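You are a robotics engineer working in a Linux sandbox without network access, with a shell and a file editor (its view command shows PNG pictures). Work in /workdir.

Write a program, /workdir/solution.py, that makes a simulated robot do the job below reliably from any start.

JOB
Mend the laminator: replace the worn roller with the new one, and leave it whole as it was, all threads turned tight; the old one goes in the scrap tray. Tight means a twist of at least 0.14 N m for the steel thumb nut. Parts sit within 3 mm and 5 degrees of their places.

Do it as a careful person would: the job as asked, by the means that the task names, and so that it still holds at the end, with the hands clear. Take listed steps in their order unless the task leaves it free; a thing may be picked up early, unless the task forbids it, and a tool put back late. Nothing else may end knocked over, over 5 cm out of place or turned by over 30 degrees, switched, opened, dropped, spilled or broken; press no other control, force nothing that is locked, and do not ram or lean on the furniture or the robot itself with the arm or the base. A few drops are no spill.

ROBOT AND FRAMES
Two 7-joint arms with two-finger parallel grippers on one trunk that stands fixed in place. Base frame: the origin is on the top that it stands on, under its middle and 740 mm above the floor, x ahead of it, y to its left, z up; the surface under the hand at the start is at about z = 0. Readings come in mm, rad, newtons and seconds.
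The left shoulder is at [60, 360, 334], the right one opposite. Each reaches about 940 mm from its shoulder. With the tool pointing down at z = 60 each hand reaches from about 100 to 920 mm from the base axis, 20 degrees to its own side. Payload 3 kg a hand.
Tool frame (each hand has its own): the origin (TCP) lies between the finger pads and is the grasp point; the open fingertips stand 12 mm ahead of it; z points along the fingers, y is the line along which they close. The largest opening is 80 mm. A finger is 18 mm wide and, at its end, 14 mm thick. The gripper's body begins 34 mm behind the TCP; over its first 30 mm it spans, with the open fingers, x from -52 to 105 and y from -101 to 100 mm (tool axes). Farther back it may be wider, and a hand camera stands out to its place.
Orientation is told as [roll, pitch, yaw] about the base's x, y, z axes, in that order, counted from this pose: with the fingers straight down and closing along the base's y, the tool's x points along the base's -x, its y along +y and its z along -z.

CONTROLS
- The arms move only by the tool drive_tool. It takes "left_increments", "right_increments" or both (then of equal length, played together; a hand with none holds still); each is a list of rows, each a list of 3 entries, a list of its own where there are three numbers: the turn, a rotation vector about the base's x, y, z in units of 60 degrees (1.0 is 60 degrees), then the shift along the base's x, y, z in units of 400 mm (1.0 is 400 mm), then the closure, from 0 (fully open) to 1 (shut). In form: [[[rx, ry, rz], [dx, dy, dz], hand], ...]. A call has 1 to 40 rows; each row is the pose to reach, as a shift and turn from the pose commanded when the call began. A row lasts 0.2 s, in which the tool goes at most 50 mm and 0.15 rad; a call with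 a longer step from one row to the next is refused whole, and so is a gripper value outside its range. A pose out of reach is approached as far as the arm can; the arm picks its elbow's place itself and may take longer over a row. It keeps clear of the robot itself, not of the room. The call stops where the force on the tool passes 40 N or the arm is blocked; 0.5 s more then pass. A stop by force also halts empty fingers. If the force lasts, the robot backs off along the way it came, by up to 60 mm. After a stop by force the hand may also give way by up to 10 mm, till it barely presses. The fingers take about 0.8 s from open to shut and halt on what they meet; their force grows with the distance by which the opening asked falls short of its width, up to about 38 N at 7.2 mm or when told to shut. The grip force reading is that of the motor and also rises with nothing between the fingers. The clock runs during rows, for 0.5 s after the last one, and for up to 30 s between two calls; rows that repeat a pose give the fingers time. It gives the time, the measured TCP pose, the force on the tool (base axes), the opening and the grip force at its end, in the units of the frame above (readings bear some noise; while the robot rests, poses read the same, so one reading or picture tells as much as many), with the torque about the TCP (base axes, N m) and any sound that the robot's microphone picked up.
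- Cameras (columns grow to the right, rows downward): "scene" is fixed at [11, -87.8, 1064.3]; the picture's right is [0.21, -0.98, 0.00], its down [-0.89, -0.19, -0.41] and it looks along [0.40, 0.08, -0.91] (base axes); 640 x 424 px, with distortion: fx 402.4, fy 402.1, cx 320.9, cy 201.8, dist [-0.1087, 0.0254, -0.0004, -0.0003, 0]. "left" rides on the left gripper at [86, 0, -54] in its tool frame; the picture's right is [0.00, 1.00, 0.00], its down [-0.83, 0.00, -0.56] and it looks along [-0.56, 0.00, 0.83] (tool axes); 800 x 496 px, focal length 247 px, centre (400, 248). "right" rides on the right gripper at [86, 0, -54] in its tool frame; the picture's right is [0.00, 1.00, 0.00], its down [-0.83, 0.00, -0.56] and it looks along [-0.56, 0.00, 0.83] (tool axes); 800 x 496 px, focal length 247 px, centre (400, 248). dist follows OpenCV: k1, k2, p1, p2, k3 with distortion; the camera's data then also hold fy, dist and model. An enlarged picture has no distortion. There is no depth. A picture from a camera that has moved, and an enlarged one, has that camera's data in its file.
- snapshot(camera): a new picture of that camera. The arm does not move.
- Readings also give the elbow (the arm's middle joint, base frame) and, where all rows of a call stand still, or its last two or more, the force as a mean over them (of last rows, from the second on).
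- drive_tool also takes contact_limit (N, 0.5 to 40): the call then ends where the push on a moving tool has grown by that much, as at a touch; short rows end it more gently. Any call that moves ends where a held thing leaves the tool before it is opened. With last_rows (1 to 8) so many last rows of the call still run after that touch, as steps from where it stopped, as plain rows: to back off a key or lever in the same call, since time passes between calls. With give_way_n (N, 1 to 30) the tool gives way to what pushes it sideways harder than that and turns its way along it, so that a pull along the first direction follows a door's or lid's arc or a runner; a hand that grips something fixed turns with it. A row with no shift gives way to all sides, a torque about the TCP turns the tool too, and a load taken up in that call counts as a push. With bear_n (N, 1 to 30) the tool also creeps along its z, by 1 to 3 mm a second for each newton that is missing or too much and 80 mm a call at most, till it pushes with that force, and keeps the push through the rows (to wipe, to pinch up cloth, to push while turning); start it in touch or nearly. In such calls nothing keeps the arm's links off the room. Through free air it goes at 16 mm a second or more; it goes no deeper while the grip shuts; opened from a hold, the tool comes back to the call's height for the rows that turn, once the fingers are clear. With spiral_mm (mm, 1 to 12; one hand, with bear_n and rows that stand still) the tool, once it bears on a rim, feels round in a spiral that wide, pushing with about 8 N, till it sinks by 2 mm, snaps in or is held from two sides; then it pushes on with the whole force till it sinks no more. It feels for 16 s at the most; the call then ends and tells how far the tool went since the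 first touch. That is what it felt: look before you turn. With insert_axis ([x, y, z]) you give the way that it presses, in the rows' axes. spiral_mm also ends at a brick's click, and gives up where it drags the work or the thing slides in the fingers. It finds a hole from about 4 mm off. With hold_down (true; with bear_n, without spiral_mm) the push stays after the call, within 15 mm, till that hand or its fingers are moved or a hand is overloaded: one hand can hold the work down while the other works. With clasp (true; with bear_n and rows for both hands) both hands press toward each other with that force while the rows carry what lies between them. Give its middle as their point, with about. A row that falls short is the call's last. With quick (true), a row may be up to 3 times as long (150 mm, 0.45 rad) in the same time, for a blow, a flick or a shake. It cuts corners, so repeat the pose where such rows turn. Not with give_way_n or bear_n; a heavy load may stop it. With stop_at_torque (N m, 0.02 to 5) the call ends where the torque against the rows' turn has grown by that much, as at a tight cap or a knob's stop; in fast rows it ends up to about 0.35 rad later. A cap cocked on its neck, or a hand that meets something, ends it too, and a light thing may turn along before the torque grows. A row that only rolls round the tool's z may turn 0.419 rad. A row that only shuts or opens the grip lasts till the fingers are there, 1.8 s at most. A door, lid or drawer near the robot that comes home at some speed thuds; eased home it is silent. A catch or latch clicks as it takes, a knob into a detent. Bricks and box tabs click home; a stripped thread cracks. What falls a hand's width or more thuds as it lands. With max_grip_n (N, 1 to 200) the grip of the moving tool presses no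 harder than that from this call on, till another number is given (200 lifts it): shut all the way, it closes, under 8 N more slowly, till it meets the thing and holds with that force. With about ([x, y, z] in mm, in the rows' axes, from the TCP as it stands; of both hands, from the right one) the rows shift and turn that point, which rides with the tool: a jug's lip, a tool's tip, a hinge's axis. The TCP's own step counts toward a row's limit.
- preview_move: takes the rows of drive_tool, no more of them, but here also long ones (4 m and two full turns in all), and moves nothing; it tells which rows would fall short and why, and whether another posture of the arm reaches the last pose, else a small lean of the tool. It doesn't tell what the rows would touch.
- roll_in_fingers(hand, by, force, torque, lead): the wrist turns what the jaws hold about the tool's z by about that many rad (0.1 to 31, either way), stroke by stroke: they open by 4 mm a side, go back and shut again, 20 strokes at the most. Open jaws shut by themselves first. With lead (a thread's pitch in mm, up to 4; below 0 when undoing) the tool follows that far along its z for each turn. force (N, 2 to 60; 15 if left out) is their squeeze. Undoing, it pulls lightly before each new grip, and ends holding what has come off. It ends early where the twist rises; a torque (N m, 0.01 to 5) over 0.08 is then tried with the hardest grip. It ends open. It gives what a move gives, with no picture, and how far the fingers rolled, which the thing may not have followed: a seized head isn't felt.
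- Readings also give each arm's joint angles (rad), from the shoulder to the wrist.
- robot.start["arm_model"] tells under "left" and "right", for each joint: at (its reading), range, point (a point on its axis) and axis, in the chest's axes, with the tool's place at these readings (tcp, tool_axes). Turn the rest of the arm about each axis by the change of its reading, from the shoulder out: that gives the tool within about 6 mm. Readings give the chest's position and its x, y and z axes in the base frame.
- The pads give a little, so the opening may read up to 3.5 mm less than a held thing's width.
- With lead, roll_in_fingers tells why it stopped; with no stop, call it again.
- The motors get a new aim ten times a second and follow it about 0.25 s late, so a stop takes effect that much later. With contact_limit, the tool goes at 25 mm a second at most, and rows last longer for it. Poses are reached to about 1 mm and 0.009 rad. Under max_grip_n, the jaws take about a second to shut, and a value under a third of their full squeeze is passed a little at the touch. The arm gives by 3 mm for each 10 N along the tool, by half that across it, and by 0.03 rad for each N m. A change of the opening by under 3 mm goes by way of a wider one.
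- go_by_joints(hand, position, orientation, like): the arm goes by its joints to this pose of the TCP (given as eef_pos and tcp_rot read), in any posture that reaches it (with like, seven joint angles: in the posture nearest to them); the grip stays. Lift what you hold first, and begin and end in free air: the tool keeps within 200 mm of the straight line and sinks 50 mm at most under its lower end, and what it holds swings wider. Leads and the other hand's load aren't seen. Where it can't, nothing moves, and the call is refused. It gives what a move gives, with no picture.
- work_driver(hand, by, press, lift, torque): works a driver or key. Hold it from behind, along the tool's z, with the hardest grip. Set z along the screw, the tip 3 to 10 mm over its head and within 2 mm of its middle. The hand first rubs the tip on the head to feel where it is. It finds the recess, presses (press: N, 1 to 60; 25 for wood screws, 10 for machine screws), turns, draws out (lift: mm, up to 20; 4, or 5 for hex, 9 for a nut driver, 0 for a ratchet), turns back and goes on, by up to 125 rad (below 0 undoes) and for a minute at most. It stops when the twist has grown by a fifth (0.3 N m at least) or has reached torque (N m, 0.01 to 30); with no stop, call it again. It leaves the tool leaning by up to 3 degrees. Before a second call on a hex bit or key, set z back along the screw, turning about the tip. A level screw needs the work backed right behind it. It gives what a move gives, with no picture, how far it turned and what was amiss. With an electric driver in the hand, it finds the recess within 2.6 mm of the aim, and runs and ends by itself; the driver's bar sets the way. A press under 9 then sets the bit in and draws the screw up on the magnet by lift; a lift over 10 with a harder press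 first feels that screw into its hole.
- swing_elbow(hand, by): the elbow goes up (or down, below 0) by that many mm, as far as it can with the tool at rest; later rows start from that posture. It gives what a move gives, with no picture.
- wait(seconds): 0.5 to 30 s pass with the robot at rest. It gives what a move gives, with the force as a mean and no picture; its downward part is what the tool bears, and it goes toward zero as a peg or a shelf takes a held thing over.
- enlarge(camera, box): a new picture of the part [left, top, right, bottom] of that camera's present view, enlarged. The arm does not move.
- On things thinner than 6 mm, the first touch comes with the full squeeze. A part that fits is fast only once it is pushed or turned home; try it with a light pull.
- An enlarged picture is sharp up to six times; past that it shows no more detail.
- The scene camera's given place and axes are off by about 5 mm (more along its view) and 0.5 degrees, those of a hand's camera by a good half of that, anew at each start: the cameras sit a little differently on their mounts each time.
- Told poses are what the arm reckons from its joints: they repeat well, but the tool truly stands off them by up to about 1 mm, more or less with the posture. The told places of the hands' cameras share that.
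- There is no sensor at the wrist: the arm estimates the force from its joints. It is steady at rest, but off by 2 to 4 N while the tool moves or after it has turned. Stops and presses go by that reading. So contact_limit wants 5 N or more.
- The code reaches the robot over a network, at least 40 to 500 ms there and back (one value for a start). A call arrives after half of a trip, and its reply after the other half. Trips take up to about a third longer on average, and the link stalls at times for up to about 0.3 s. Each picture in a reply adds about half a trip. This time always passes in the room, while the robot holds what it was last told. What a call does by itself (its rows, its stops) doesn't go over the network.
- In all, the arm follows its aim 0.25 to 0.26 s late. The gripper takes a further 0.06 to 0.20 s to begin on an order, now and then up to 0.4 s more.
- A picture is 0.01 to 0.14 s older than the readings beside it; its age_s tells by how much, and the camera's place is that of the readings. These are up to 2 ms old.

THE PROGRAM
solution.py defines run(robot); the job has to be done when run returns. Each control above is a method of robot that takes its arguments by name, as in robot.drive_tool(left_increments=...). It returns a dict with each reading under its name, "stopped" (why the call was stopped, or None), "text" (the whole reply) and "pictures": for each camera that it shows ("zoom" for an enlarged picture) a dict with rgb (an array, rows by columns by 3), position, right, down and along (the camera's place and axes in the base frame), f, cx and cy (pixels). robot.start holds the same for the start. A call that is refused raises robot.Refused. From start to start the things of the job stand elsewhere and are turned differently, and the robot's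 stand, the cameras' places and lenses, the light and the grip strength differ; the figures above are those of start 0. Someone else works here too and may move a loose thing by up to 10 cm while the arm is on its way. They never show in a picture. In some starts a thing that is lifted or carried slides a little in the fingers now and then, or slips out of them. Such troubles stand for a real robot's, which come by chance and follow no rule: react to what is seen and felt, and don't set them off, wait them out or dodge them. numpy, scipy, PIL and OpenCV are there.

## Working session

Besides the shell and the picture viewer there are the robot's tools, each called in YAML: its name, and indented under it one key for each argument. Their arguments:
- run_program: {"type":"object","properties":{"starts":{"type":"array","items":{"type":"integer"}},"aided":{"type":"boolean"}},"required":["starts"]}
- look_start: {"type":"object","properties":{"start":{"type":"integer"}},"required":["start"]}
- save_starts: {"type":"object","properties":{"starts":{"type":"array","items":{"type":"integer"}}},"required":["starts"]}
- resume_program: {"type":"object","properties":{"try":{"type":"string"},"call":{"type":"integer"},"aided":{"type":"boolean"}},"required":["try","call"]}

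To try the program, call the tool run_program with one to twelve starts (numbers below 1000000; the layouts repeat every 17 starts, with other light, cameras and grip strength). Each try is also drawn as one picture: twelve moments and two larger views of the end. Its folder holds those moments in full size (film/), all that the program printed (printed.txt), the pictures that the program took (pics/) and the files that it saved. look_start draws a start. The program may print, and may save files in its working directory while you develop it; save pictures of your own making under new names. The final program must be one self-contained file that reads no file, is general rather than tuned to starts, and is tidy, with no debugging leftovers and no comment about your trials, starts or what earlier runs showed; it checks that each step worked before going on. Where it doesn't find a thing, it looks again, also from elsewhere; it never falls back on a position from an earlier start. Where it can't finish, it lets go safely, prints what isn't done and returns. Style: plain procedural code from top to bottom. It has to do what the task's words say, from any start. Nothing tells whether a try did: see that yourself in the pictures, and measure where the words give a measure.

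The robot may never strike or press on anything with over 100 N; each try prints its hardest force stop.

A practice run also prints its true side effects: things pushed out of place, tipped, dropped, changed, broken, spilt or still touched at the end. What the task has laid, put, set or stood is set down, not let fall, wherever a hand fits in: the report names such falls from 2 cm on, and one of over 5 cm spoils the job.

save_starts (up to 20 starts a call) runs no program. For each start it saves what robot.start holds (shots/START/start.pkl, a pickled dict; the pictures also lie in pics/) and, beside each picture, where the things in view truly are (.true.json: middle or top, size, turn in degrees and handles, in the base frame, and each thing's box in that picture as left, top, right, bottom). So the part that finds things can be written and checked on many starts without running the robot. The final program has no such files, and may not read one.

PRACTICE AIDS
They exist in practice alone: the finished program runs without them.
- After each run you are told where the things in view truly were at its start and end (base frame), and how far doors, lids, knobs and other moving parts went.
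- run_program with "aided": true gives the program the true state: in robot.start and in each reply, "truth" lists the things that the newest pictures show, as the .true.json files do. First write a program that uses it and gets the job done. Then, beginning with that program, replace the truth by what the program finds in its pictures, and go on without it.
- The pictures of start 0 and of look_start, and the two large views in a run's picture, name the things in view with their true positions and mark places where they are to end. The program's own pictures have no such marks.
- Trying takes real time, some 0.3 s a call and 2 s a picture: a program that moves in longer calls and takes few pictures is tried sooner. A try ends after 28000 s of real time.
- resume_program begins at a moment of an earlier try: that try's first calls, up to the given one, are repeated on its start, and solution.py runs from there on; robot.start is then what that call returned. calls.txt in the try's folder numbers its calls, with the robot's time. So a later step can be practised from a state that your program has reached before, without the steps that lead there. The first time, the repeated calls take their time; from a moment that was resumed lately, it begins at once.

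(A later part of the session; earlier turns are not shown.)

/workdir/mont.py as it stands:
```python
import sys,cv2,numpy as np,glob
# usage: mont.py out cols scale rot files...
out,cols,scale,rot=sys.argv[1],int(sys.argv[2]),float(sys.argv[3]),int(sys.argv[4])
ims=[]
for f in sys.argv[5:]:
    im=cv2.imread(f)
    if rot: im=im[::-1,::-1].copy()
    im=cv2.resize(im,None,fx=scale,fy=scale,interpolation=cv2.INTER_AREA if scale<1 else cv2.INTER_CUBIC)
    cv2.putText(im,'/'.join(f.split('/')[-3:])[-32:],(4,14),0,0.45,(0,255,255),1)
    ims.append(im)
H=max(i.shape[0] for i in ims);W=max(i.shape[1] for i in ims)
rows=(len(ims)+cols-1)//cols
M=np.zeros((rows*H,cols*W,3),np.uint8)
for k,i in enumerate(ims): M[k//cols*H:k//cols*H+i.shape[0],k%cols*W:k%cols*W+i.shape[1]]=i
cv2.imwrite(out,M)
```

run_program:
  starts: [0,2,4,8]
  aided: true

```text
start 0: the program ran to its end; ended at 58 s after 53 calls; force stops 0; side effects: none; picture: runs/012_start0/film.png
truly, at the start (base frame, mm): roller middle [291.0, -353.0, 19.0], turned -47.0 degrees; pressure bar middle [319.0, -80.0, 101.0], turned -90.0 degrees; steel thumb nut middle [319.0, 18.0, 117.0], turned -90.0 degrees; steel thumb nut middle [319.0, -178.0, 117.0], turned -90.0 degrees; worn roller middle [319.0, -80.0, 75.0], turned -90.0 degrees; scrap top [226.0, 176.0, 4.0], turned -113.0 degrees; leaflet middle [637.0, -111.0, 133.0], turned -98.0 degrees
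truly, at the end (base frame, mm): roller middle [291.0, -353.0, 19.0], turned -47.0 degrees; pressure bar middle [319.0, -80.0, 101.0], turned -90.0 degrees; steel thumb nut middle [319.0, 18.0, 117.0], turned -90.0 degrees; steel thumb nut middle [319.0, -178.0, 117.0], turned -90.0 degrees; worn roller middle [319.0, -80.0, 75.0], turned -90.0 degrees; scrap top [226.0, 176.0, 4.0], turned -113.0 degrees
q 0.01 stray 10 None 14.0
   hop 3 [319. -80. 215.] err [ 0.2 -0.1 -0.1] [ 0.72  0.06  0.32  2.33 -0.03  0.76  1.68] dq 0.18 stray 5 None 15.5
travel left [319. -80. 215.] -60 cost 1.4 6
   hop 6 [319. -80. 215.] err [ 0.3 -0.1 -0.3] [ 1.12  0.05 -0.08  2.33  0.01  0.76 -0.  ] dq 0.13 stray 1 None 19.2
travel left [319. -80. 215.] -155 cost 1.1 6
   hop 6 [319. -80. 215.] err [ 0.4 -0.2  0. ] [ 1.5   0.06 -0.46  2.33  0.04  0.76 -1.69] dq 0.12 stray 1 None 22.8
travel left [319. -80. 215.] 120 cost 3.8 5
   hop 5 [319. -80. 215.] err [ 0.4  0.4 -0.2] [ 0.27  0.07  0.77  2.33 -0.08  0.76 -3.09] dq 0.07 stray 5 None 26.1
travel left [400. 330. 520.] 0 cost 2.8 14
   hop 5 [341.88  72.37 328.04] err [-0.18  0.03 -0.34] [ 0.36 -0.52  0.48  2.57  0.05  0.98 -1.93] dq 0.02 stray 12 None 29.2
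   hop 5 [364.37 224.35 441.28] err [-0.07  0.25  0.02] [ 0.09 -0.56  0.37  2.27 -0.09  1.67 -0.81] dq 0.00 stray 13 None 31.7
   hop 3 [377.86 315.53 509.22] err [0.14 0.07 0.28] [-0.06 -0.39  0.19  1.97 -0.03  2.05 -0.2 ] dq 0.01 stray 5 None 33.3
   hop 1 [400. 330. 520.] err [-0.1  0.2 -0.2] [-0.1  -0.29  0.13  1.86  0.06  2.12  0.04] dq 0.03 stray 6 None 34.4
travel right [319. -80. 215.] -48 cost 1.9 11
   hop 2 [ 373.07 -294.32  476.88] err [ 0.13 -0.48 -0.08] [-0.16 -0.47  0.22  2.11  0.18  1.93  0.2 ] dq 0.01 stray 12 None 36.0
   hop 5 [ 342.27 -175.41  331.39] err [-0.47  0.01 -0.29] [ 0.16 -0.63  0.3   2.62  0.35  1.27  0.8 ] dq 0.00 stray 13 None 37.7
   hop 4 [319. -80. 215.] err [-0.4  0.  -0.1] [ 0.36 -0.35  0.49  2.74  0.25  0.73  1.48] dq 0.01 stray 12 None 39.5
travel right [319. -80. 215.] 47 cost 0.7 6
   hop 6 [319. -80. 215.] err [-0.2  0.1  0.1] [ 0.5  -0.33  0.35  2.74  0.17  0.72 -0.12] dq 0.02 stray 0 None 43.2
travel right [319. -80. 215.] 142 cost 0.6 6
   hop 6 [319. -80. 215.] err [ 0.   0.2 -0. ] [ 0.54 -0.33  0.3   2.74  0.15  0.72 -1.77] dq 0.02 stray 0 None 46.9
travel right [319. -80. 215.] -133 cost 0.8 5
   hop 5 [319. -80. 215.] err [-0.6  0.2  0.4] [ 0.75 -0.31  0.07  2.75  0.04  0.71 -3.17] dq 0.04 stray 1 None 50.3
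travel right [ 400. -330.  520.] 0 cost 2.4 14
   hop 7 [ 350.74 -211.17  375.33] err [-0.34  0.07  0.27] [ 0.61 -0.71  0.01  2.61 -0.27  1.31 -1.29] dq 0.01 stray 14 None 54.5
   hop 6 [ 378.47 -323.78  512.42] err [-0.37  0.08 -0.12] [ 0.34 -0.39 -0.14  1.96 -0.09  2.07 -0.08] dq 0.00 stray 9 None 57.0
   hop 1 [ 400. -330.  520.] err [-0.2  0.2  0.1] [ 0.24 -0.29 -0.15  1.86  0.02  2.12  0.12] dq 0.03 stray 6 None 58.0

start 2: the program ran to its end; ended at 69 s after 52 calls; force stops 0; side effects: none; picture: runs/012_start2/film.png
truly, at the start (base frame, mm): roller middle [162.0, -67.0, 19.0], turned 85.0 degrees; pressure bar middle [319.0, -30.0, 101.0], turned -90.0 degrees; steel thumb nut middle [319.0, 68.0, 117.0], turned -90.0 degrees; steel thumb nut middle [319.0, -128.0, 117.0], turned -90.0 degrees; worn roller middle [319.0, -30.0, 75.0], turned -90.0 degrees; scrap top [249.0, 176.0, 4.0], turned 16.0 degrees; leaflet middle [549.0, 42.0, 133.0], turned -90.0 degrees
truly, at the end (base frame, mm): roller middle [162.0, -67.0, 19.0], turned 85.0 degrees; pressure bar middle [319.0, -30.0, 101.0], turned -90.0 degrees; steel thumb nut middle [319.0, 68.0, 117.0], turned -90.0 degrees; steel thumb nut middle [319.0, -128.0, 117.0], turned -90.0 degrees; worn roller middle [319.0, -30.0, 75.0], turned -90.0 degrees; scrap top [249.0, 176.0, 4.0], turned 16.0 degrees
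stray 3 None 14.9
travel left [319. -30. 215.] -56 cost 0.9 6
   hop 6 [319. -30. 215.] err [-0.2 -0.2  0.2] [ 0.39 -0.07  0.6   2.47  0.06  0.73 -0.04] dq 0.12 stray 0 None 19.6
travel left [319. -30. 215.] -151 cost 1.2 6
   hop 6 [319. -30. 215.] err [ 0.6 -0.2  0.1] [ 0.18 -0.09  0.8   2.47  0.09  0.73 -1.73] dq 0.13 stray 1 None 24.3
travel left [319. -30. 215.] 124 cost 2.1 5
   hop 5 [319. -30. 215.] err [-0.2  0.1 -0.2] [ 0.61 -0.06  0.37  2.48  0.04  0.73 -3.17] dq 0.04 stray 1 None 28.8
travel left [400. 330. 520.] 0 cost 2.5 14
   hop 5 [341.58 104.04 328.38] err [ 0.12  0.26 -0.08] [ 0.49 -0.57  0.31  2.64 -0.03  0.99 -1.89] dq 0.01 stray 10 None 33.3
   hop 5 [364.35 237.98 441.96] err [-0.25 -0.18  0.24] [ 0.21 -0.55  0.25  2.29 -0.14  1.68 -0.77] dq 0.01 stray 12 None 35.7
   hop 3 [378.02 318.34 510.11] err [ 0.38 -0.04 -0.61] [ 0.08 -0.38  0.08  1.97 -0.05  2.06 -0.16] dq 0.00 stray 5 None 37.5
   hop 1 [400. 330. 520.] err [ 0.4  0.4 -0.1] [ 0.07 -0.29 -0.01  1.86  0.04  2.12  0.08] dq 0.01 stray 6 None 38.9
travel right [319. -30. 215.] -43 cost 1.8 12
   hop 2 [ 372.53 -291.36  480.62] err [ 0.17 -0.04 -0.02] [ 0.48 -0.47 -0.27  2.11  0.05  1.91  0.4 ] dq 0.00 stray 12 None 40.6
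   hop 5 [ 345.59 -160.72  347.81] err [ 0.01 -0.18  0.09] [ 0.59 -0.56 -0.07  2.55  0.16  1.28  0.92] dq 0.02 stray 11 None 42.5
   hop 4 [324.32 -56.14 241.56] err [-0.12  0.34  0.54] [ 0.69 -0.31  0.16  2.65  0.13  0.8   1.44] dq 0.02 stray 10 None 44.3
   hop 1 [319. -30. 215.] err [0.6 0.2 0.4] [ 0.64 -0.2   0.27  2.63  0.08  0.71  1.6 ] dq 0.01 stray 2 None 45.5
travel right [319. -30. 215.] 52 cost 0.7 6
   hop 6 [319. -30. 215.] err [0.2 0.1 0. ] [ 0.55 -0.21  0.37  2.63  0.12  0.71 -0.08] dq 0.05 stray 0 None 50.3
travel right [319. -30. 215.] 147 cost 0.7 6
   hop 6 [319. -30. 215.] err [ 0.2  0.3 -0. ] [ 0.61 -0.21  0.3   2.63  0.09  0.71 -1.73] dq 0.04 stray 0 None 55.1
travel right [319. -30. 215.] -128 cost 0.8 5
   hop 5 [319. -30. 215.] err [-0.4  0.1  0. ] [ 0.97 -0.2  -0.06  2.63 -0.02  0.71 -3.13] dq 0.06 stray 1 None 59.7
travel right [ 400. -330.  520.] 0 cost 2.4 14
   hop 6 [ 346.13 -164.46  351.76] err [-0.03 -0.44  0.24] [ 0.66 -0.66  0.05  2.65 -0.23  1.15 -1.53] dq 0.01 stray 11 None 64.6
   hop 6 [ 374.1  -298.95  488.52] err [ 0.1  -0.55 -0.22] [ 0.49 -0.44 -0.15  2.07 -0.18  1.97 -0.24] dq 0.01 stray 13 None 67.3
   hop 2 [ 400. -330.  520.] err [-0.3 -0.6 -0.3] [ 0.4  -0.3  -0.28  1.86 -0.    2.12  0.16] dq 0.06 stray 12 None 68.8

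start 4: the program ran to its end; ended at 64 s after 55 calls; force stops 0; side effects: none; picture: runs/012_start4/film.png
truly, at the start (base frame, mm): roller middle [113.0, -184.0, 19.0], turned -59.0 degrees; pressure bar middle [269.0, -180.0, 101.0], turned -90.0 degrees; steel thumb nut middle [269.0, -82.0, 117.0], turned -90.0 degrees; steel thumb nut middle [269.0, -278.0, 117.0], turned -90.0 degrees; worn roller middle [269.0, -180.0, 75.0], turned -90.0 degrees; scrap top [159.0, 122.0, 4.0], turned -91.0 degrees; leaflet middle [479.0, -152.0, 133.0], turned -76.0 degrees
truly, at the end (base frame, mm): roller middle [113.0, -184.0, 19.0], turned -59.0 degrees; pressure bar middle [269.0, -180.0, 101.0], turned -90.0 degrees; steel thumb nut middle [269.0, -82.0, 117.0], turned -90.0 degrees; steel thumb nut middle [269.0, -278.0, 117.0], turned -90.0 degrees; worn roller middle [269.0, -180.0, 75.0], turned -90.0 degrees; scrap top [159.0, 122.0, 4.0], turned -91.0 degrees
.18  0.83 -0.12] dq 0.00 stray 0 None 22.0
travel left [ 269. -180.  215.] -164 cost 0.8 6
   hop 6 [ 269. -180.  215.] err [ 0.1 -0.1 -0.1] [ 1.79  0.28 -0.61  2.08  0.22  0.84 -1.81] dq 0.10 stray 0 None 25.8
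travel left [ 269. -180.  215.] 111 cost 1.0 5
   hop 5 [ 269. -180.  215.] err [ 0.2 -0.4 -0.1] [ 1.32  0.24 -0.12  2.08  0.04  0.82 -3.17] dq 0.07 stray 3 None 29.2
travel left [400. 330. 520.] 0 cost 30.9 16
   hop 1 [ 276.35 -147.45  234.6 ] err [ 0.45 -0.05 -0.2 ] [ 1.91  0.16 -0.75  2.2   0.15  0.8  -3.01] dq 0.10 stray 2 None 31.9
   hop 8 [333.59 116.19 392.19] err [-0.09 -0.09  0.21] [ 1.41 -0.57 -0.45  2.39 -0.47  1.5  -0.77] dq 0.06 stray 14 None 35.7
   hop 4 [362.2  248.01 470.99] err [ 0.3  -0.01  0.01] [ 1.11 -0.54 -0.49  2.13 -0.3   1.94 -0.12] dq 0.06 stray 10 None 37.4
   hop 2 [376.63 313.9  510.39] err [ 0.07 -0.2   0.11] [ 1.01 -0.5  -0.63  1.96 -0.19  2.11  0.2 ] dq 0.06 stray 5 None 38.6
   hop 1 [400. 330. 520.] err [-0.2  0.5  0.3] [ 0.91 -0.39 -0.67  1.86 -0.08  2.12  0.32] dq 0.04 stray 6 None 39.6
travel right [ 325.33 -131.54  215.  ] -54 cost 2.6 10
   hop 2 [ 374.06 -298.42  472.05] err [-0.66  0.42  0.25] [-0.22 -0.48  0.25  2.14  0.2   1.91  0.2 ] dq 0.01 stray 12 None 41.3
   hop 4 [ 348.37 -215.24  343.52] err [-0.57 -0.26  0.58] [-0.19 -0.73  0.48  2.6   0.46  1.41  0.6 ] dq 0.01 stray 12 None 42.9
   hop 4 [ 325.33 -131.54  215.  ] err [-0.03 -0.26  0.  ] [-0.2  -0.69  1.    2.79  0.74  0.92  1.12] dq 0.04 stray 12 None 44.5
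travel right [ 325.33 -131.54  215.  ] 41 cost 1.6 6
   hop 6 [ 325.33 -131.54  215.  ] err [-0.33 -0.06 -0.3 ] [-0.18 -0.67  0.98  2.8   0.72  0.91 -0.53] dq 0.01 stray 0 None 48.5
-51 is not a number from 0 to 496
travel right [ 325.33 -131.54  215.  ] 136 cost 1.6 6
   hop 6 [ 325.33 -131.54  215.  ] err [-0.43 -0.16 -0.3 ] [-0.21 -0.7   1.01  2.79  0.75  0.93 -2.21] dq 0.06 stray 0 None 52.4
travel right [ 325.33 -131.54  215.  ] -139 cost 5.6 5
   hop 5 [ 325.33 -131.54  215.  ] err [-0.13  0.04  0.2 ] [ 0.2  -0.48  0.56  2.83  0.36  0.76 -3.41] dq 0.01 stray 6 None 55.8
travel right [ 400. -330.  520.] 0 cost 3.4 13
   hop 6 [ 351.87 -228.1   374.03] err [-0.07  0.4  -0.23] [ 0.14 -0.7   0.35  2.56 -0.03  1.37 -1.69] dq 0.02 stray 12 None 60.0
   hop 6 [ 378.54 -324.69  511.85] err [0.16 0.29 0.05] [-0.01 -0.39  0.13  1.97 -0.05  2.06 -0.2 ] dq 0.00 stray 11 None 62.8
   hop 1 [ 400. -330.  520.] err [-0.2  0.1 -0. ] [-0.1  -0.29  0.13  1.86  0.06  2.12  0.04] dq 0.02 stray 6 None 64.0

start 8: the program ran to its end; ended at 60 s after 51 calls; force stops 0; side effects: none; picture: runs/012_start8/film.png
truly, at the start (base frame, mm): roller middle [422.0, -224.0, 19.0], turned -130.0 degrees; pressure bar middle [319.0, 70.0, 101.0], turned -90.0 degrees; steel thumb nut middle [319.0, 168.0, 117.0], turned -90.0 degrees; steel thumb nut middle [319.0, -28.0, 117.0], turned -90.0 degrees; worn roller middle [319.0, 70.0, 75.0], turned -90.0 degrees; scrap top [261.0, 347.0, 4.0], turned -93.0 degrees; leaflet middle [524.0, 178.0, 133.0], turned -98.0 degrees; scrap tray middle [261.0, 347.0, 18.0], turned -93.0 degrees
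truly, at the end (base frame, mm): roller middle [422.0, -224.0, 19.0], turned -130.0 degrees; pressure bar middle [319.0, 70.0, 101.0], turned -90.0 degrees; steel thumb nut middle [319.0, 168.0, 117.0], turned -90.0 degrees; steel thumb nut middle [319.0, -28.0, 117.0], turned -90.0 degrees; worn roller middle [319.0, 70.0, 75.0], turned -90.0 degrees; scrap top [261.0, 347.0, 4.0], turned -93.0 degrees
q 0.01 stray 14 None 11.7
   hop 4 [319.  70. 215.] err [-0.3 -0.  -0. ] [ 0.35 -0.33  0.52  2.72  0.25  0.73  1.48] dq 0.01 stray 13 None 13.5
travel left [319.  70. 215.] -48 cost 0.8 6
   hop 6 [319.  70. 215.] err [-0.3 -0.1  0.2] [ 0.49 -0.31  0.37  2.72  0.17  0.72 -0.12] dq 0.02 stray 0 None 17.6
travel left [319.  70. 215.] -143 cost 0.6 6
   hop 6 [319.  70. 215.] err [-0.4  0.  -0.2] [ 0.53 -0.3   0.33  2.72  0.15  0.71 -1.77] dq 0.04 stray 0 None 21.7
travel left [319.  70. 215.] 132 cost 0.8 5
   hop 5 [319.  70. 215.] err [-0.  -0.4 -0.3] [ 0.88 -0.29 -0.04  2.72 -0.02  0.71 -3.13] dq 0.01 stray 2 None 25.6
travel left [400. 330. 520.] 0 cost 2.4 14
   hop 6 [346.43 186.7  351.99] err [-0.33  0.1  -0.69] [ 0.64 -0.71  0.02  2.68 -0.24  1.17 -1.53] dq 0.00 stray 11 None 29.7
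   hop 6 [374.97 303.6  489.28] err [0.03 0.2  0.02] [ 0.37 -0.44 -0.07  2.07 -0.16  1.96 -0.28] dq 0.01 stray 12 None 32.3
   hop 2 [400. 330. 520.] err [ 0.3  0.2 -0.3] [ 0.24 -0.29 -0.14  1.86  0.02  2.12  0.12] dq 0.03 stray 11 None 33.7
travel right [319.  70. 215.] -36 cost 2.6 14
   hop 2 [ 373.36 -286.19  487.07] err [ 0.24 -0.21 -0.07] [ 0.45 -0.44 -0.23  2.07  0.06  1.95  0.36] dq 0.01 stray 12 None 35.3
   hop 5 [ 350.71 -137.78  373.71] err [-0.01 -0.12  0.39] [ 0.42 -0.49  0.11  2.42  0.26  1.4   0.76] dq 0.02 stray 10 None 37.0
   hop 4 [332.59 -19.05 283.02] err [ 0.01 -0.45 -0.42] [ 0.41 -0.28  0.44  2.48  0.29  0.97  1.16] dq 0.01 stray 8 None 38.4
   hop 3 [319.  70. 215.] err [-0.1  0.1 -0.2] [ 0.51  0.04  0.52  2.36 -0.03  0.75  1.68] dq 0.10 stray 6 None 40.0
travel right [319.  70. 215.] 59 cost 1.5 6
   hop 6 [319.  70. 215.] err [ 0.4 -0.2 -0.1] [ 1.17  0.03 -0.15  2.36  0.01  0.75 -0.  ] dq 0.12 stray 1 None 43.9
travel right [319.  70. 215.] 154 cost 1.7 6
   hop 6 [319.  70. 215.] err [-0.3 -0.1  0.3] [ 1.74  0.04 -0.71  2.36  0.04  0.75 -1.69] dq 0.36 stray 1 None 47.9
travel right [319.  70. 215.] -121 cost 6.6 5
   hop 5 [319.  70. 215.] err [ 0.2 -0.1  0.1] [ 2.14  0.07 -1.11  2.36  0.09  0.75 -3.21] dq 0.14 stray 3 None 51.6
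travel right [ 400. -330.  520.] 0 cost 4.5 14
   hop 8 [ 355.31 -167.64  396.21] err [ 0.39  0.04 -0.01] [ 1.01 -0.58 -0.24  2.43 -0.38  1.47 -0.89] dq 0.02 stray 14 None 56.7
   hop 4 [ 373.37 -286.41  486.76] err [0.13 0.01 0.44] [ 0.7  -0.45 -0.3   2.07 -0.2   1.98 -0.16] dq 0.02 stray 10 None 58.6
   hop 2 [ 400. -330.  520.] err [-0.   0.1  0.1] [ 0.55 -0.32 -0.4   1.86 -0.02  2.12  0.2 ] dq 0.03 stray 12 None 60.0
```

```bash
cd /workdir; ls -d runs/* | tail -4; for R in $(ls -d runs/* | tail -4); do ls -l --time-style=full-iso $R/solution.py $R/film.png | cut -c30-; done; python3 mont.py v/a.png 3 0.8 1 $(for R in $(ls -d runs/* | tail -4); do ls $R/pics/*left.png | sed -n 2p;  ls $R/pics/*right.png | sed -n 2p; ls $R/pics/*scene.png | sed -n 2p; done)
```

```text
runs/012_start0
runs/012_start2
runs/012_start4
runs/012_start8
534 1970-01-01 00:00:00.000000000 +0000 runs/012_start0/film.png
727 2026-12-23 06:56:06.850781622 +0000 runs/012_start0/solution.py
026 1970-01-01 00:00:00.000000000 +0000 runs/012_start2/film.png
727 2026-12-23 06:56:05.273201339 +0000 runs/012_start2/solution.py
241 1970-01-01 00:00:00.000000000 +0000 runs/012_start4/film.png
727 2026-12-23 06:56:05.816711755 +0000 runs/012_start4/solution.py
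476 1970-01-01 00:00:00.000000000 +0000 runs/012_start8/film.png
727 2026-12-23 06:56:07.773299935 +0000 runs/012_start8/solution.py
```

View /workdir/v/a.png

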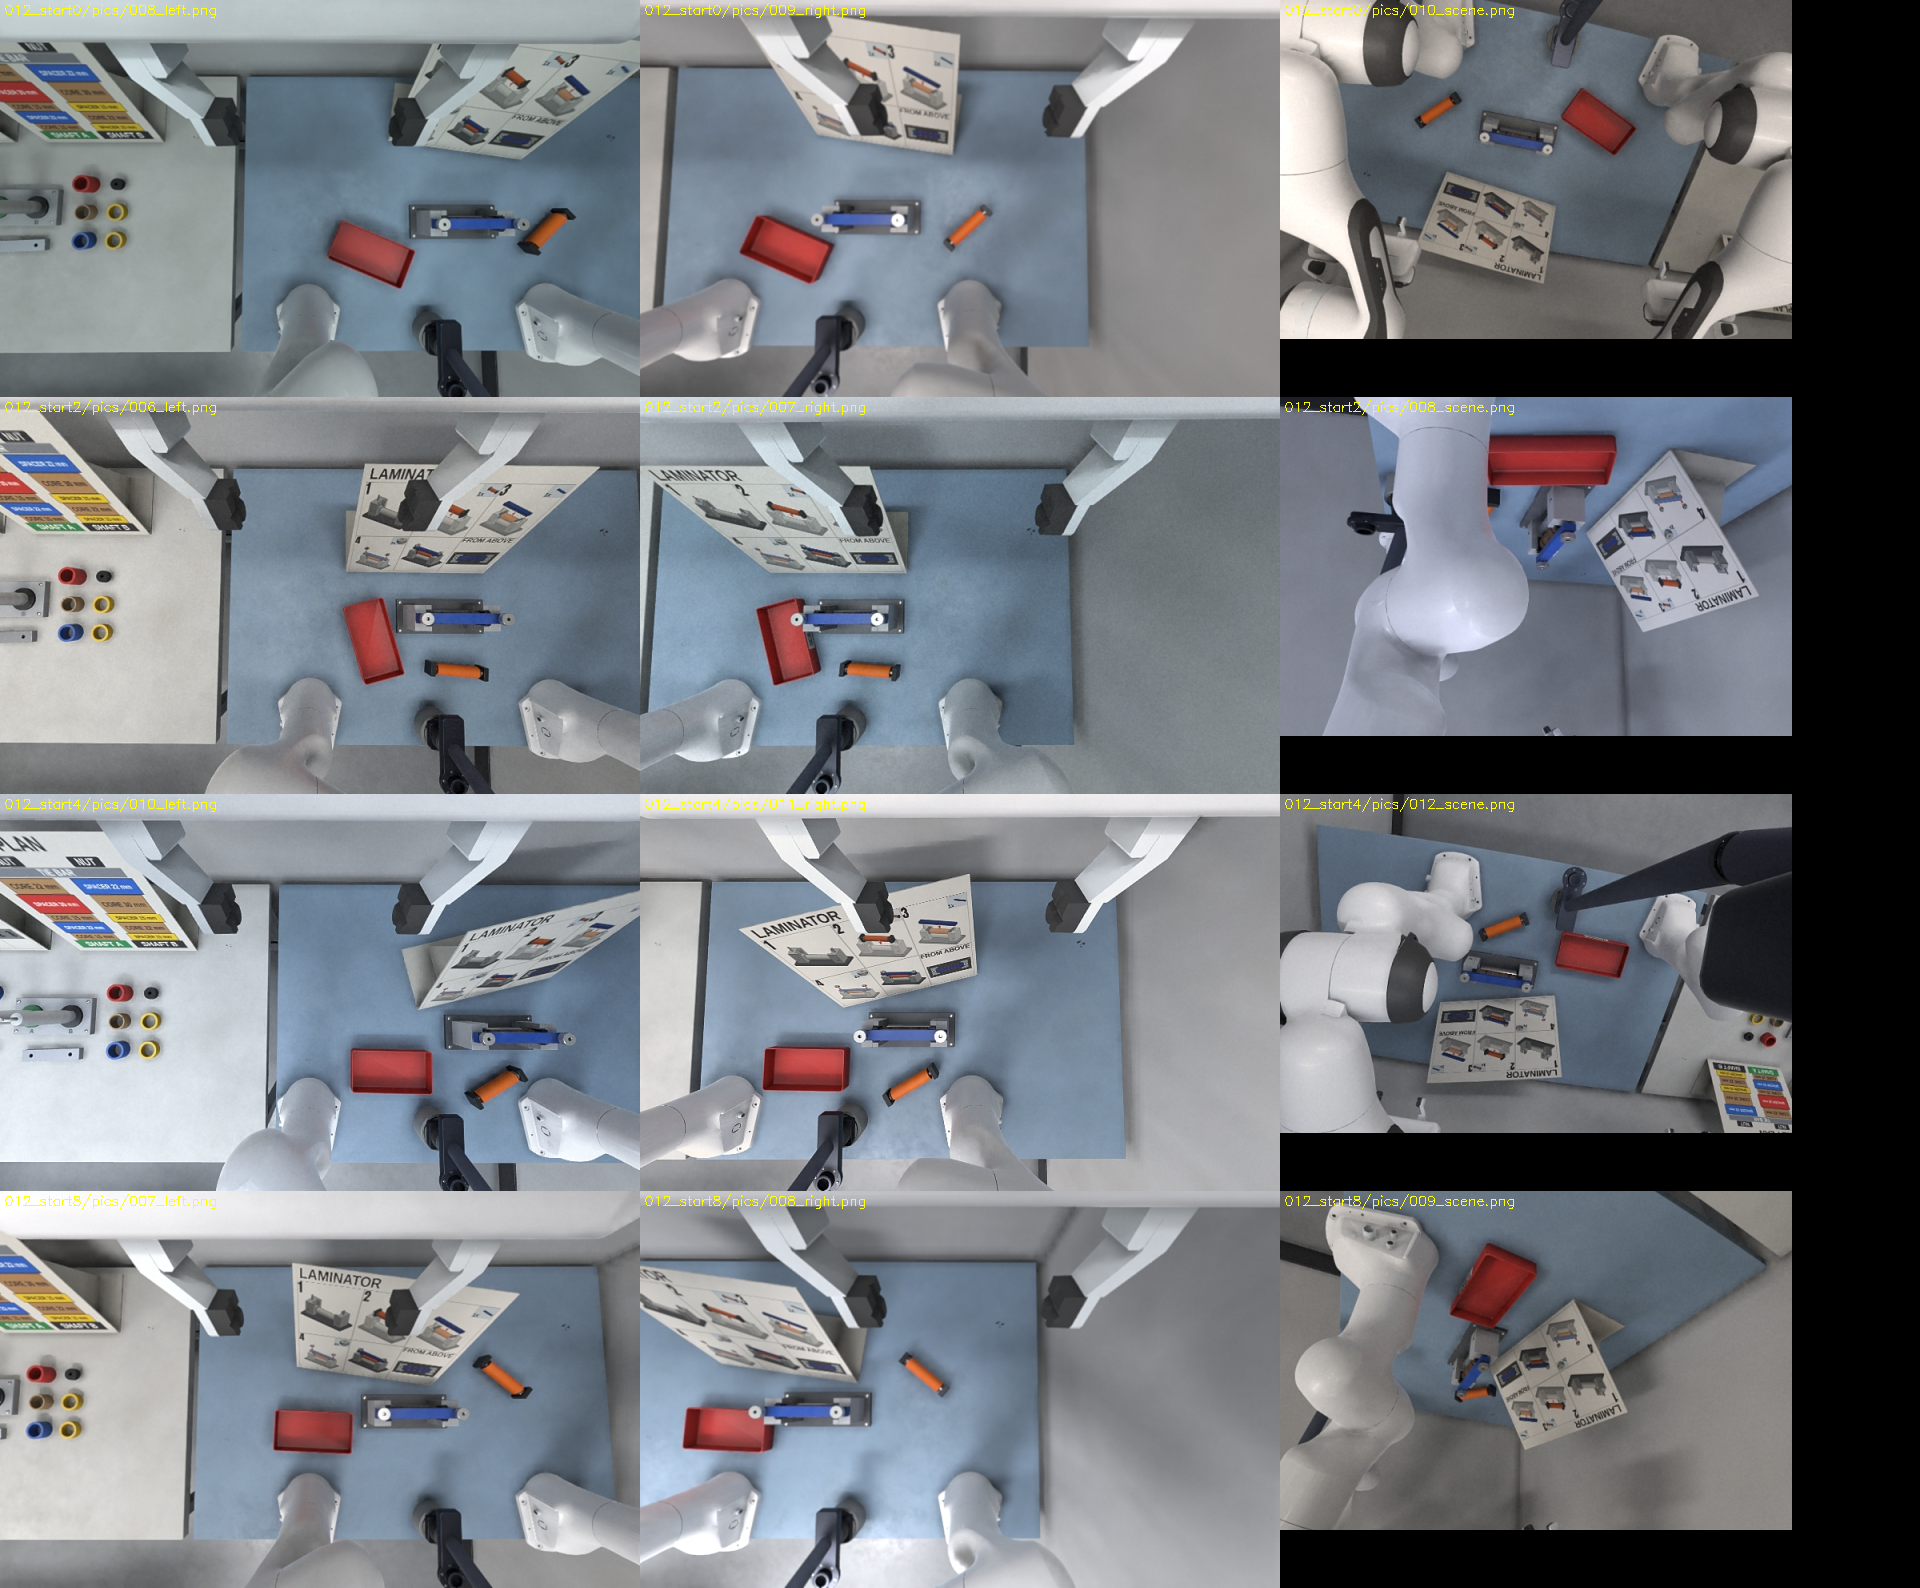

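```bash
cd /workdir && ls -la . src runs && cat src/arm.py
```

```text
.:
total 76
drwxr-xr-x  8 agent agent  4096 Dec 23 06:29 .
drwxr-xr-x 22 root  root   4096 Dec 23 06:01 ..
-rw-r--r--  1 agent agent  1389 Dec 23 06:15 kin.py
-rw-r--r--  1 agent agent  2976 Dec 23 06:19 lay.py
-rw-r--r--  1 agent agent  2815 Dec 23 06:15 lib0.py
-rw-r--r--  1 agent agent  1546 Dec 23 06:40 m0.py
-rw-r--r--  1 agent agent   696 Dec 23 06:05 mont.py
drwxr-xr-x  2 agent agent  4096 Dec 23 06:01 pics
drwxr-xr-x 16 agent agent  4096 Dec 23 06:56 runs
drwxr-xr-x 19 agent agent  4096 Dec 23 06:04 shots
-rw-r--r--  1 agent agent 12727 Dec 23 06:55 solution.py
drwxr-xr-x  2 agent agent  4096 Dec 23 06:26 src
drwxr-xr-x  3 agent agent  4096 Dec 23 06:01 start0
-rw-r--r--  1 agent agent   649 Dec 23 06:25 t1.py
-rw-r--r--  1 agent agent  1202 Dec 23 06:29 t2.py
drwxr-xr-x  2 agent agent  4096 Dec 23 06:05 v

runs:
total 64
drwxr-xr-x 16 agent agent 4096 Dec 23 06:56 .
drwxr-xr-x  8 agent agent 4096 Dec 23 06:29 ..
drwxr-xr-x  4 agent agent 4096 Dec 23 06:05 002_start0
drwxr-xr-x  4 agent agent 4096 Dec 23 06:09 003_start0
drwxr-xr-x  4 agent agent 4096 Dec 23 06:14 004_start0
drwxr-xr-x  3 agent agent 4096 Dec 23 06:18 005_start0
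drwxr-xr-x  4 agent agent 4096 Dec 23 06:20 006_start0
drwxr-xr-x  4 agent agent 4096 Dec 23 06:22 007_start0
drwxr-xr-x  4 agent agent 4096 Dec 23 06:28 008_start0
drwxr-xr-x  4 agent agent 4096 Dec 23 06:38 009_start0
drwxr-xr-x  4 agent agent 4096 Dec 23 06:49 010_start0
drwxr-xr-x  4 agent agent 4096 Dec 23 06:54 011_start1
drwxr-xr-x  4 agent agent 4096 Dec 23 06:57 012_start0
drwxr-xr-x  4 agent agent 4096 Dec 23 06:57 012_start2
drwxr-xr-x  4 agent agent 4096 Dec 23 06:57 012_start4
drwxr-xr-x  4 agent agent 4096 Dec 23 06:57 012_start8

src:
total 28
drwxr-xr-x 2 agent agent 4096 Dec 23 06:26 .
drwxr-xr-x 8 agent agent 4096 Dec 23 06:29 ..
-rw-r--r-- 1 agent agent 4837 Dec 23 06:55 arm.py
-rw-r--r-- 1 agent agent 1368 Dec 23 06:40 dbg.py
-rw-r--r-- 1 agent agent 5537 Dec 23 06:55 move.py
import numpy as np, cv2
from scipy.spatial.distance import cdist
from scipy.spatial.transform import Rotation as Rot
np.set_printoptions(suppress=True, precision=2, linewidth=160)
DOWN = np.diag([-1.0, 1.0, -1.0])
UPPER = np.array([82.5, 0.0, 316.0])
FORE = np.array([-82.5, 0.0, 384.0])
HAND = np.array([-88.0, 0.0, 207.0])
S = {'left': {'grip': 0.0}, 'right': {'grip': 0.0}}

class Trouble(Exception):
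    pass

def rot_y(a):
    c, s, o = np.cos(a), np.sin(a), np.zeros_like(a, float)
    return np.moveaxis(np.array([[c, o, s], [o, o + 1, o], [-s, o, c]]), (0, 1), (-2, -1))

def rot_z(a):
    c, s, o = np.cos(a), np.sin(a), np.zeros_like(a, float)
    return np.moveaxis(np.array([[c, -s, o], [s, c, o], [o, o, o + 1]]), (0, 1), (-2, -1))

def turn(v):
    return Rot.from_rotvec(v).as_matrix()

def turn_of(R):
    return Rot.from_matrix(R).as_rotvec()

def tool_axes(yaw, lean=0.0):
    return rot_z(yaw) @ DOWN @ rot_y(lean)

def note(reply):
    for hand in ('left', 'right'):
        if hand + '_eef_pos' in reply:
            S[hand].update(p=np.array(reply[hand + '_eef_pos'], float),
                           R=Rot.from_euler('xyz', reply[hand + '_tcp_rot']).as_matrix() @ DOWN,
                           q=np.array(reply[hand + '_joint angles'], float), width=reply[hand + '_width'],
                           force=np.array(reply.get(hand + '_mean force', reply[hand + '_ft_force']), float))
    return reply

def read_arms(start):
    note(start)
    for hand, model in start['arm_model'].items():
        side = np.sign(model['axis'][0][2])
        S[hand].update(shoulder=np.add(start['chest position'], model['point'][0]),
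                       signs=np.array([side, 1, side, 1, side, 1, side]), range=np.array(model['range']).T)

def forward(hand, q):
    a = np.moveaxis(q * S[hand]['signs'], -1, 0)
    R3 = rot_z(a[0]) @ rot_y(a[1]) @ rot_z(a[2])
    R4 = R3 @ rot_y(a[3])
    R6 = R4 @ rot_z(a[4]) @ rot_y(a[5])
    elbow = S[hand]['shoulder'] + R3 @ UPPER
    wrist = elbow + R4 @ FORE
    return wrist + R6 @ HAND, R6 @ rot_z(a[6]), elbow, wrist

def postures(hand, p, R):
    arm = S[hand]
    q7 = np.tile(np.linspace(*arm['range'][:, 6], 144), 4)
    swivel, flip = np.repeat([1, 1, -1, -1], 144), np.repeat([1, -1, 1, -1], 144)
    a7 = q7 * arm['signs'][6]
    R6 = R @ rot_z(-a7)
    d = p - R6 @ HAND - arm['shoulder']
    lu, lf = np.linalg.norm(UPPER), np.linalg.norm(FORE)
    with np.errstate(invalid='ignore'):
        a4 = np.arccos(((d ** 2).sum(1) - lu ** 2 - lf ** 2) / (2 * lu * lf)) + np.arcsin(UPPER[0] / lu) - np.arcsin(FORE[0] / lf)
        v = rot_y(-a4) @ UPPER + FORE
        dx, dz = (d * R6[:, :, 0]).sum(1), (d * R6[:, :, 2]).sum(1)
        a6 = np.arctan2(-dx, dz) + swivel * np.arccos(v[:, 2] / np.hypot(dx, dz))
    R5 = R6 @ rot_y(-a6)
    e = np.einsum('nij,ni->nj', R5, d) * np.sign(v[:, :1])
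    a5 = -np.arctan2(e[:, 1], e[:, 0])
    R3 = R5 @ rot_z(-a5) @ rot_y(-a4)
    a1 = np.arctan2(flip * R3[:, 1, 2], flip * R3[:, 0, 2])
    a2 = flip * np.arccos(np.clip(R3[:, 2, 2], -1, 1))
    a3 = np.arctan2(flip * R3[:, 2, 1], -flip * R3[:, 2, 0])
    q = np.stack([a1, a2, a3, a4, a5, (a6 + 2) % (2 * np.pi) - 2, a7], 1) * arm['signs']
    return q[((q >= arm['range'][0]) & (q <= arm['range'][1])).all(1)]

def gap_to_segment(points, a, b):
    ab = b - a
    t = np.clip(((points - a) * ab).sum(-1) / (ab * ab).sum(-1), 0, 1)
    return np.linalg.norm(points - a - t[..., None] * ab, axis=-1)

BALLS = np.array([[0, 0, -240, 48], [0, 0, -125, 50], [0, 75, -62, 34], [0, -75, -62, 34], [86, 0, -54, 26]], float)

def clearance(hand, q):
    p, R, elbow, wrist = forward(hand, q)
    sh = S[hand]['shoulder']
    balls = np.concatenate([p[:, None] + BALLS[:, :3] @ R.transpose(0, 2, 1), wrist[:, None], (wrist + elbow)[:, None] / 2], 1)
    radii = np.r_[BALLS[:, 3], 65, 55]
    axle = 65 * rot_z(q[:, 0] * S[hand]['signs'][0])[:, None, :, 1]
    other = sh * [1, -1, 1]
    gaps = [gap_to_segment(balls, sh * [1, 1, 0], sh) - 80, gap_to_segment(balls, sh - axle, sh + axle) - 62,
            gap_to_segment(balls, other * [1, 1, 0], other) - 90,
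            gap_to_segment(balls, np.zeros(3), np.array([-20, 0, 1000.0])) - 40,
            gap_to_segment(balls, np.array([0, 0, 110.0]), np.array([50, 0, 110.0])) - 35]
    return (np.min(gaps, 0) - radii).min(1), elbow

def awkwardness(hand, q):
    arm = S[hand]
    room = np.minimum(q - arm['range'][0], arm['range'][1] - q)
    gap, elbow = clearance(hand, q)
    outward = np.abs(elbow[:, 1]) - np.abs(arm['shoulder'][1])
    return (np.maximum(0, 1 - room / [.5, .4, .5, .25, .5, .3, .6]) ** 2 @ [4, 4, 4, 40, 4, 4, 4] + (np.maximum(0, 50 - gap) / 25) ** 2
            + 0.3 * q[:, 2] ** 2 + 0.1 * q[:, 4] ** 2 + (np.maximum(0, 560 - elbow[:, 2]) / 80) ** 2
            + (np.maximum(0, outward - 100) / 50) ** 2)
```

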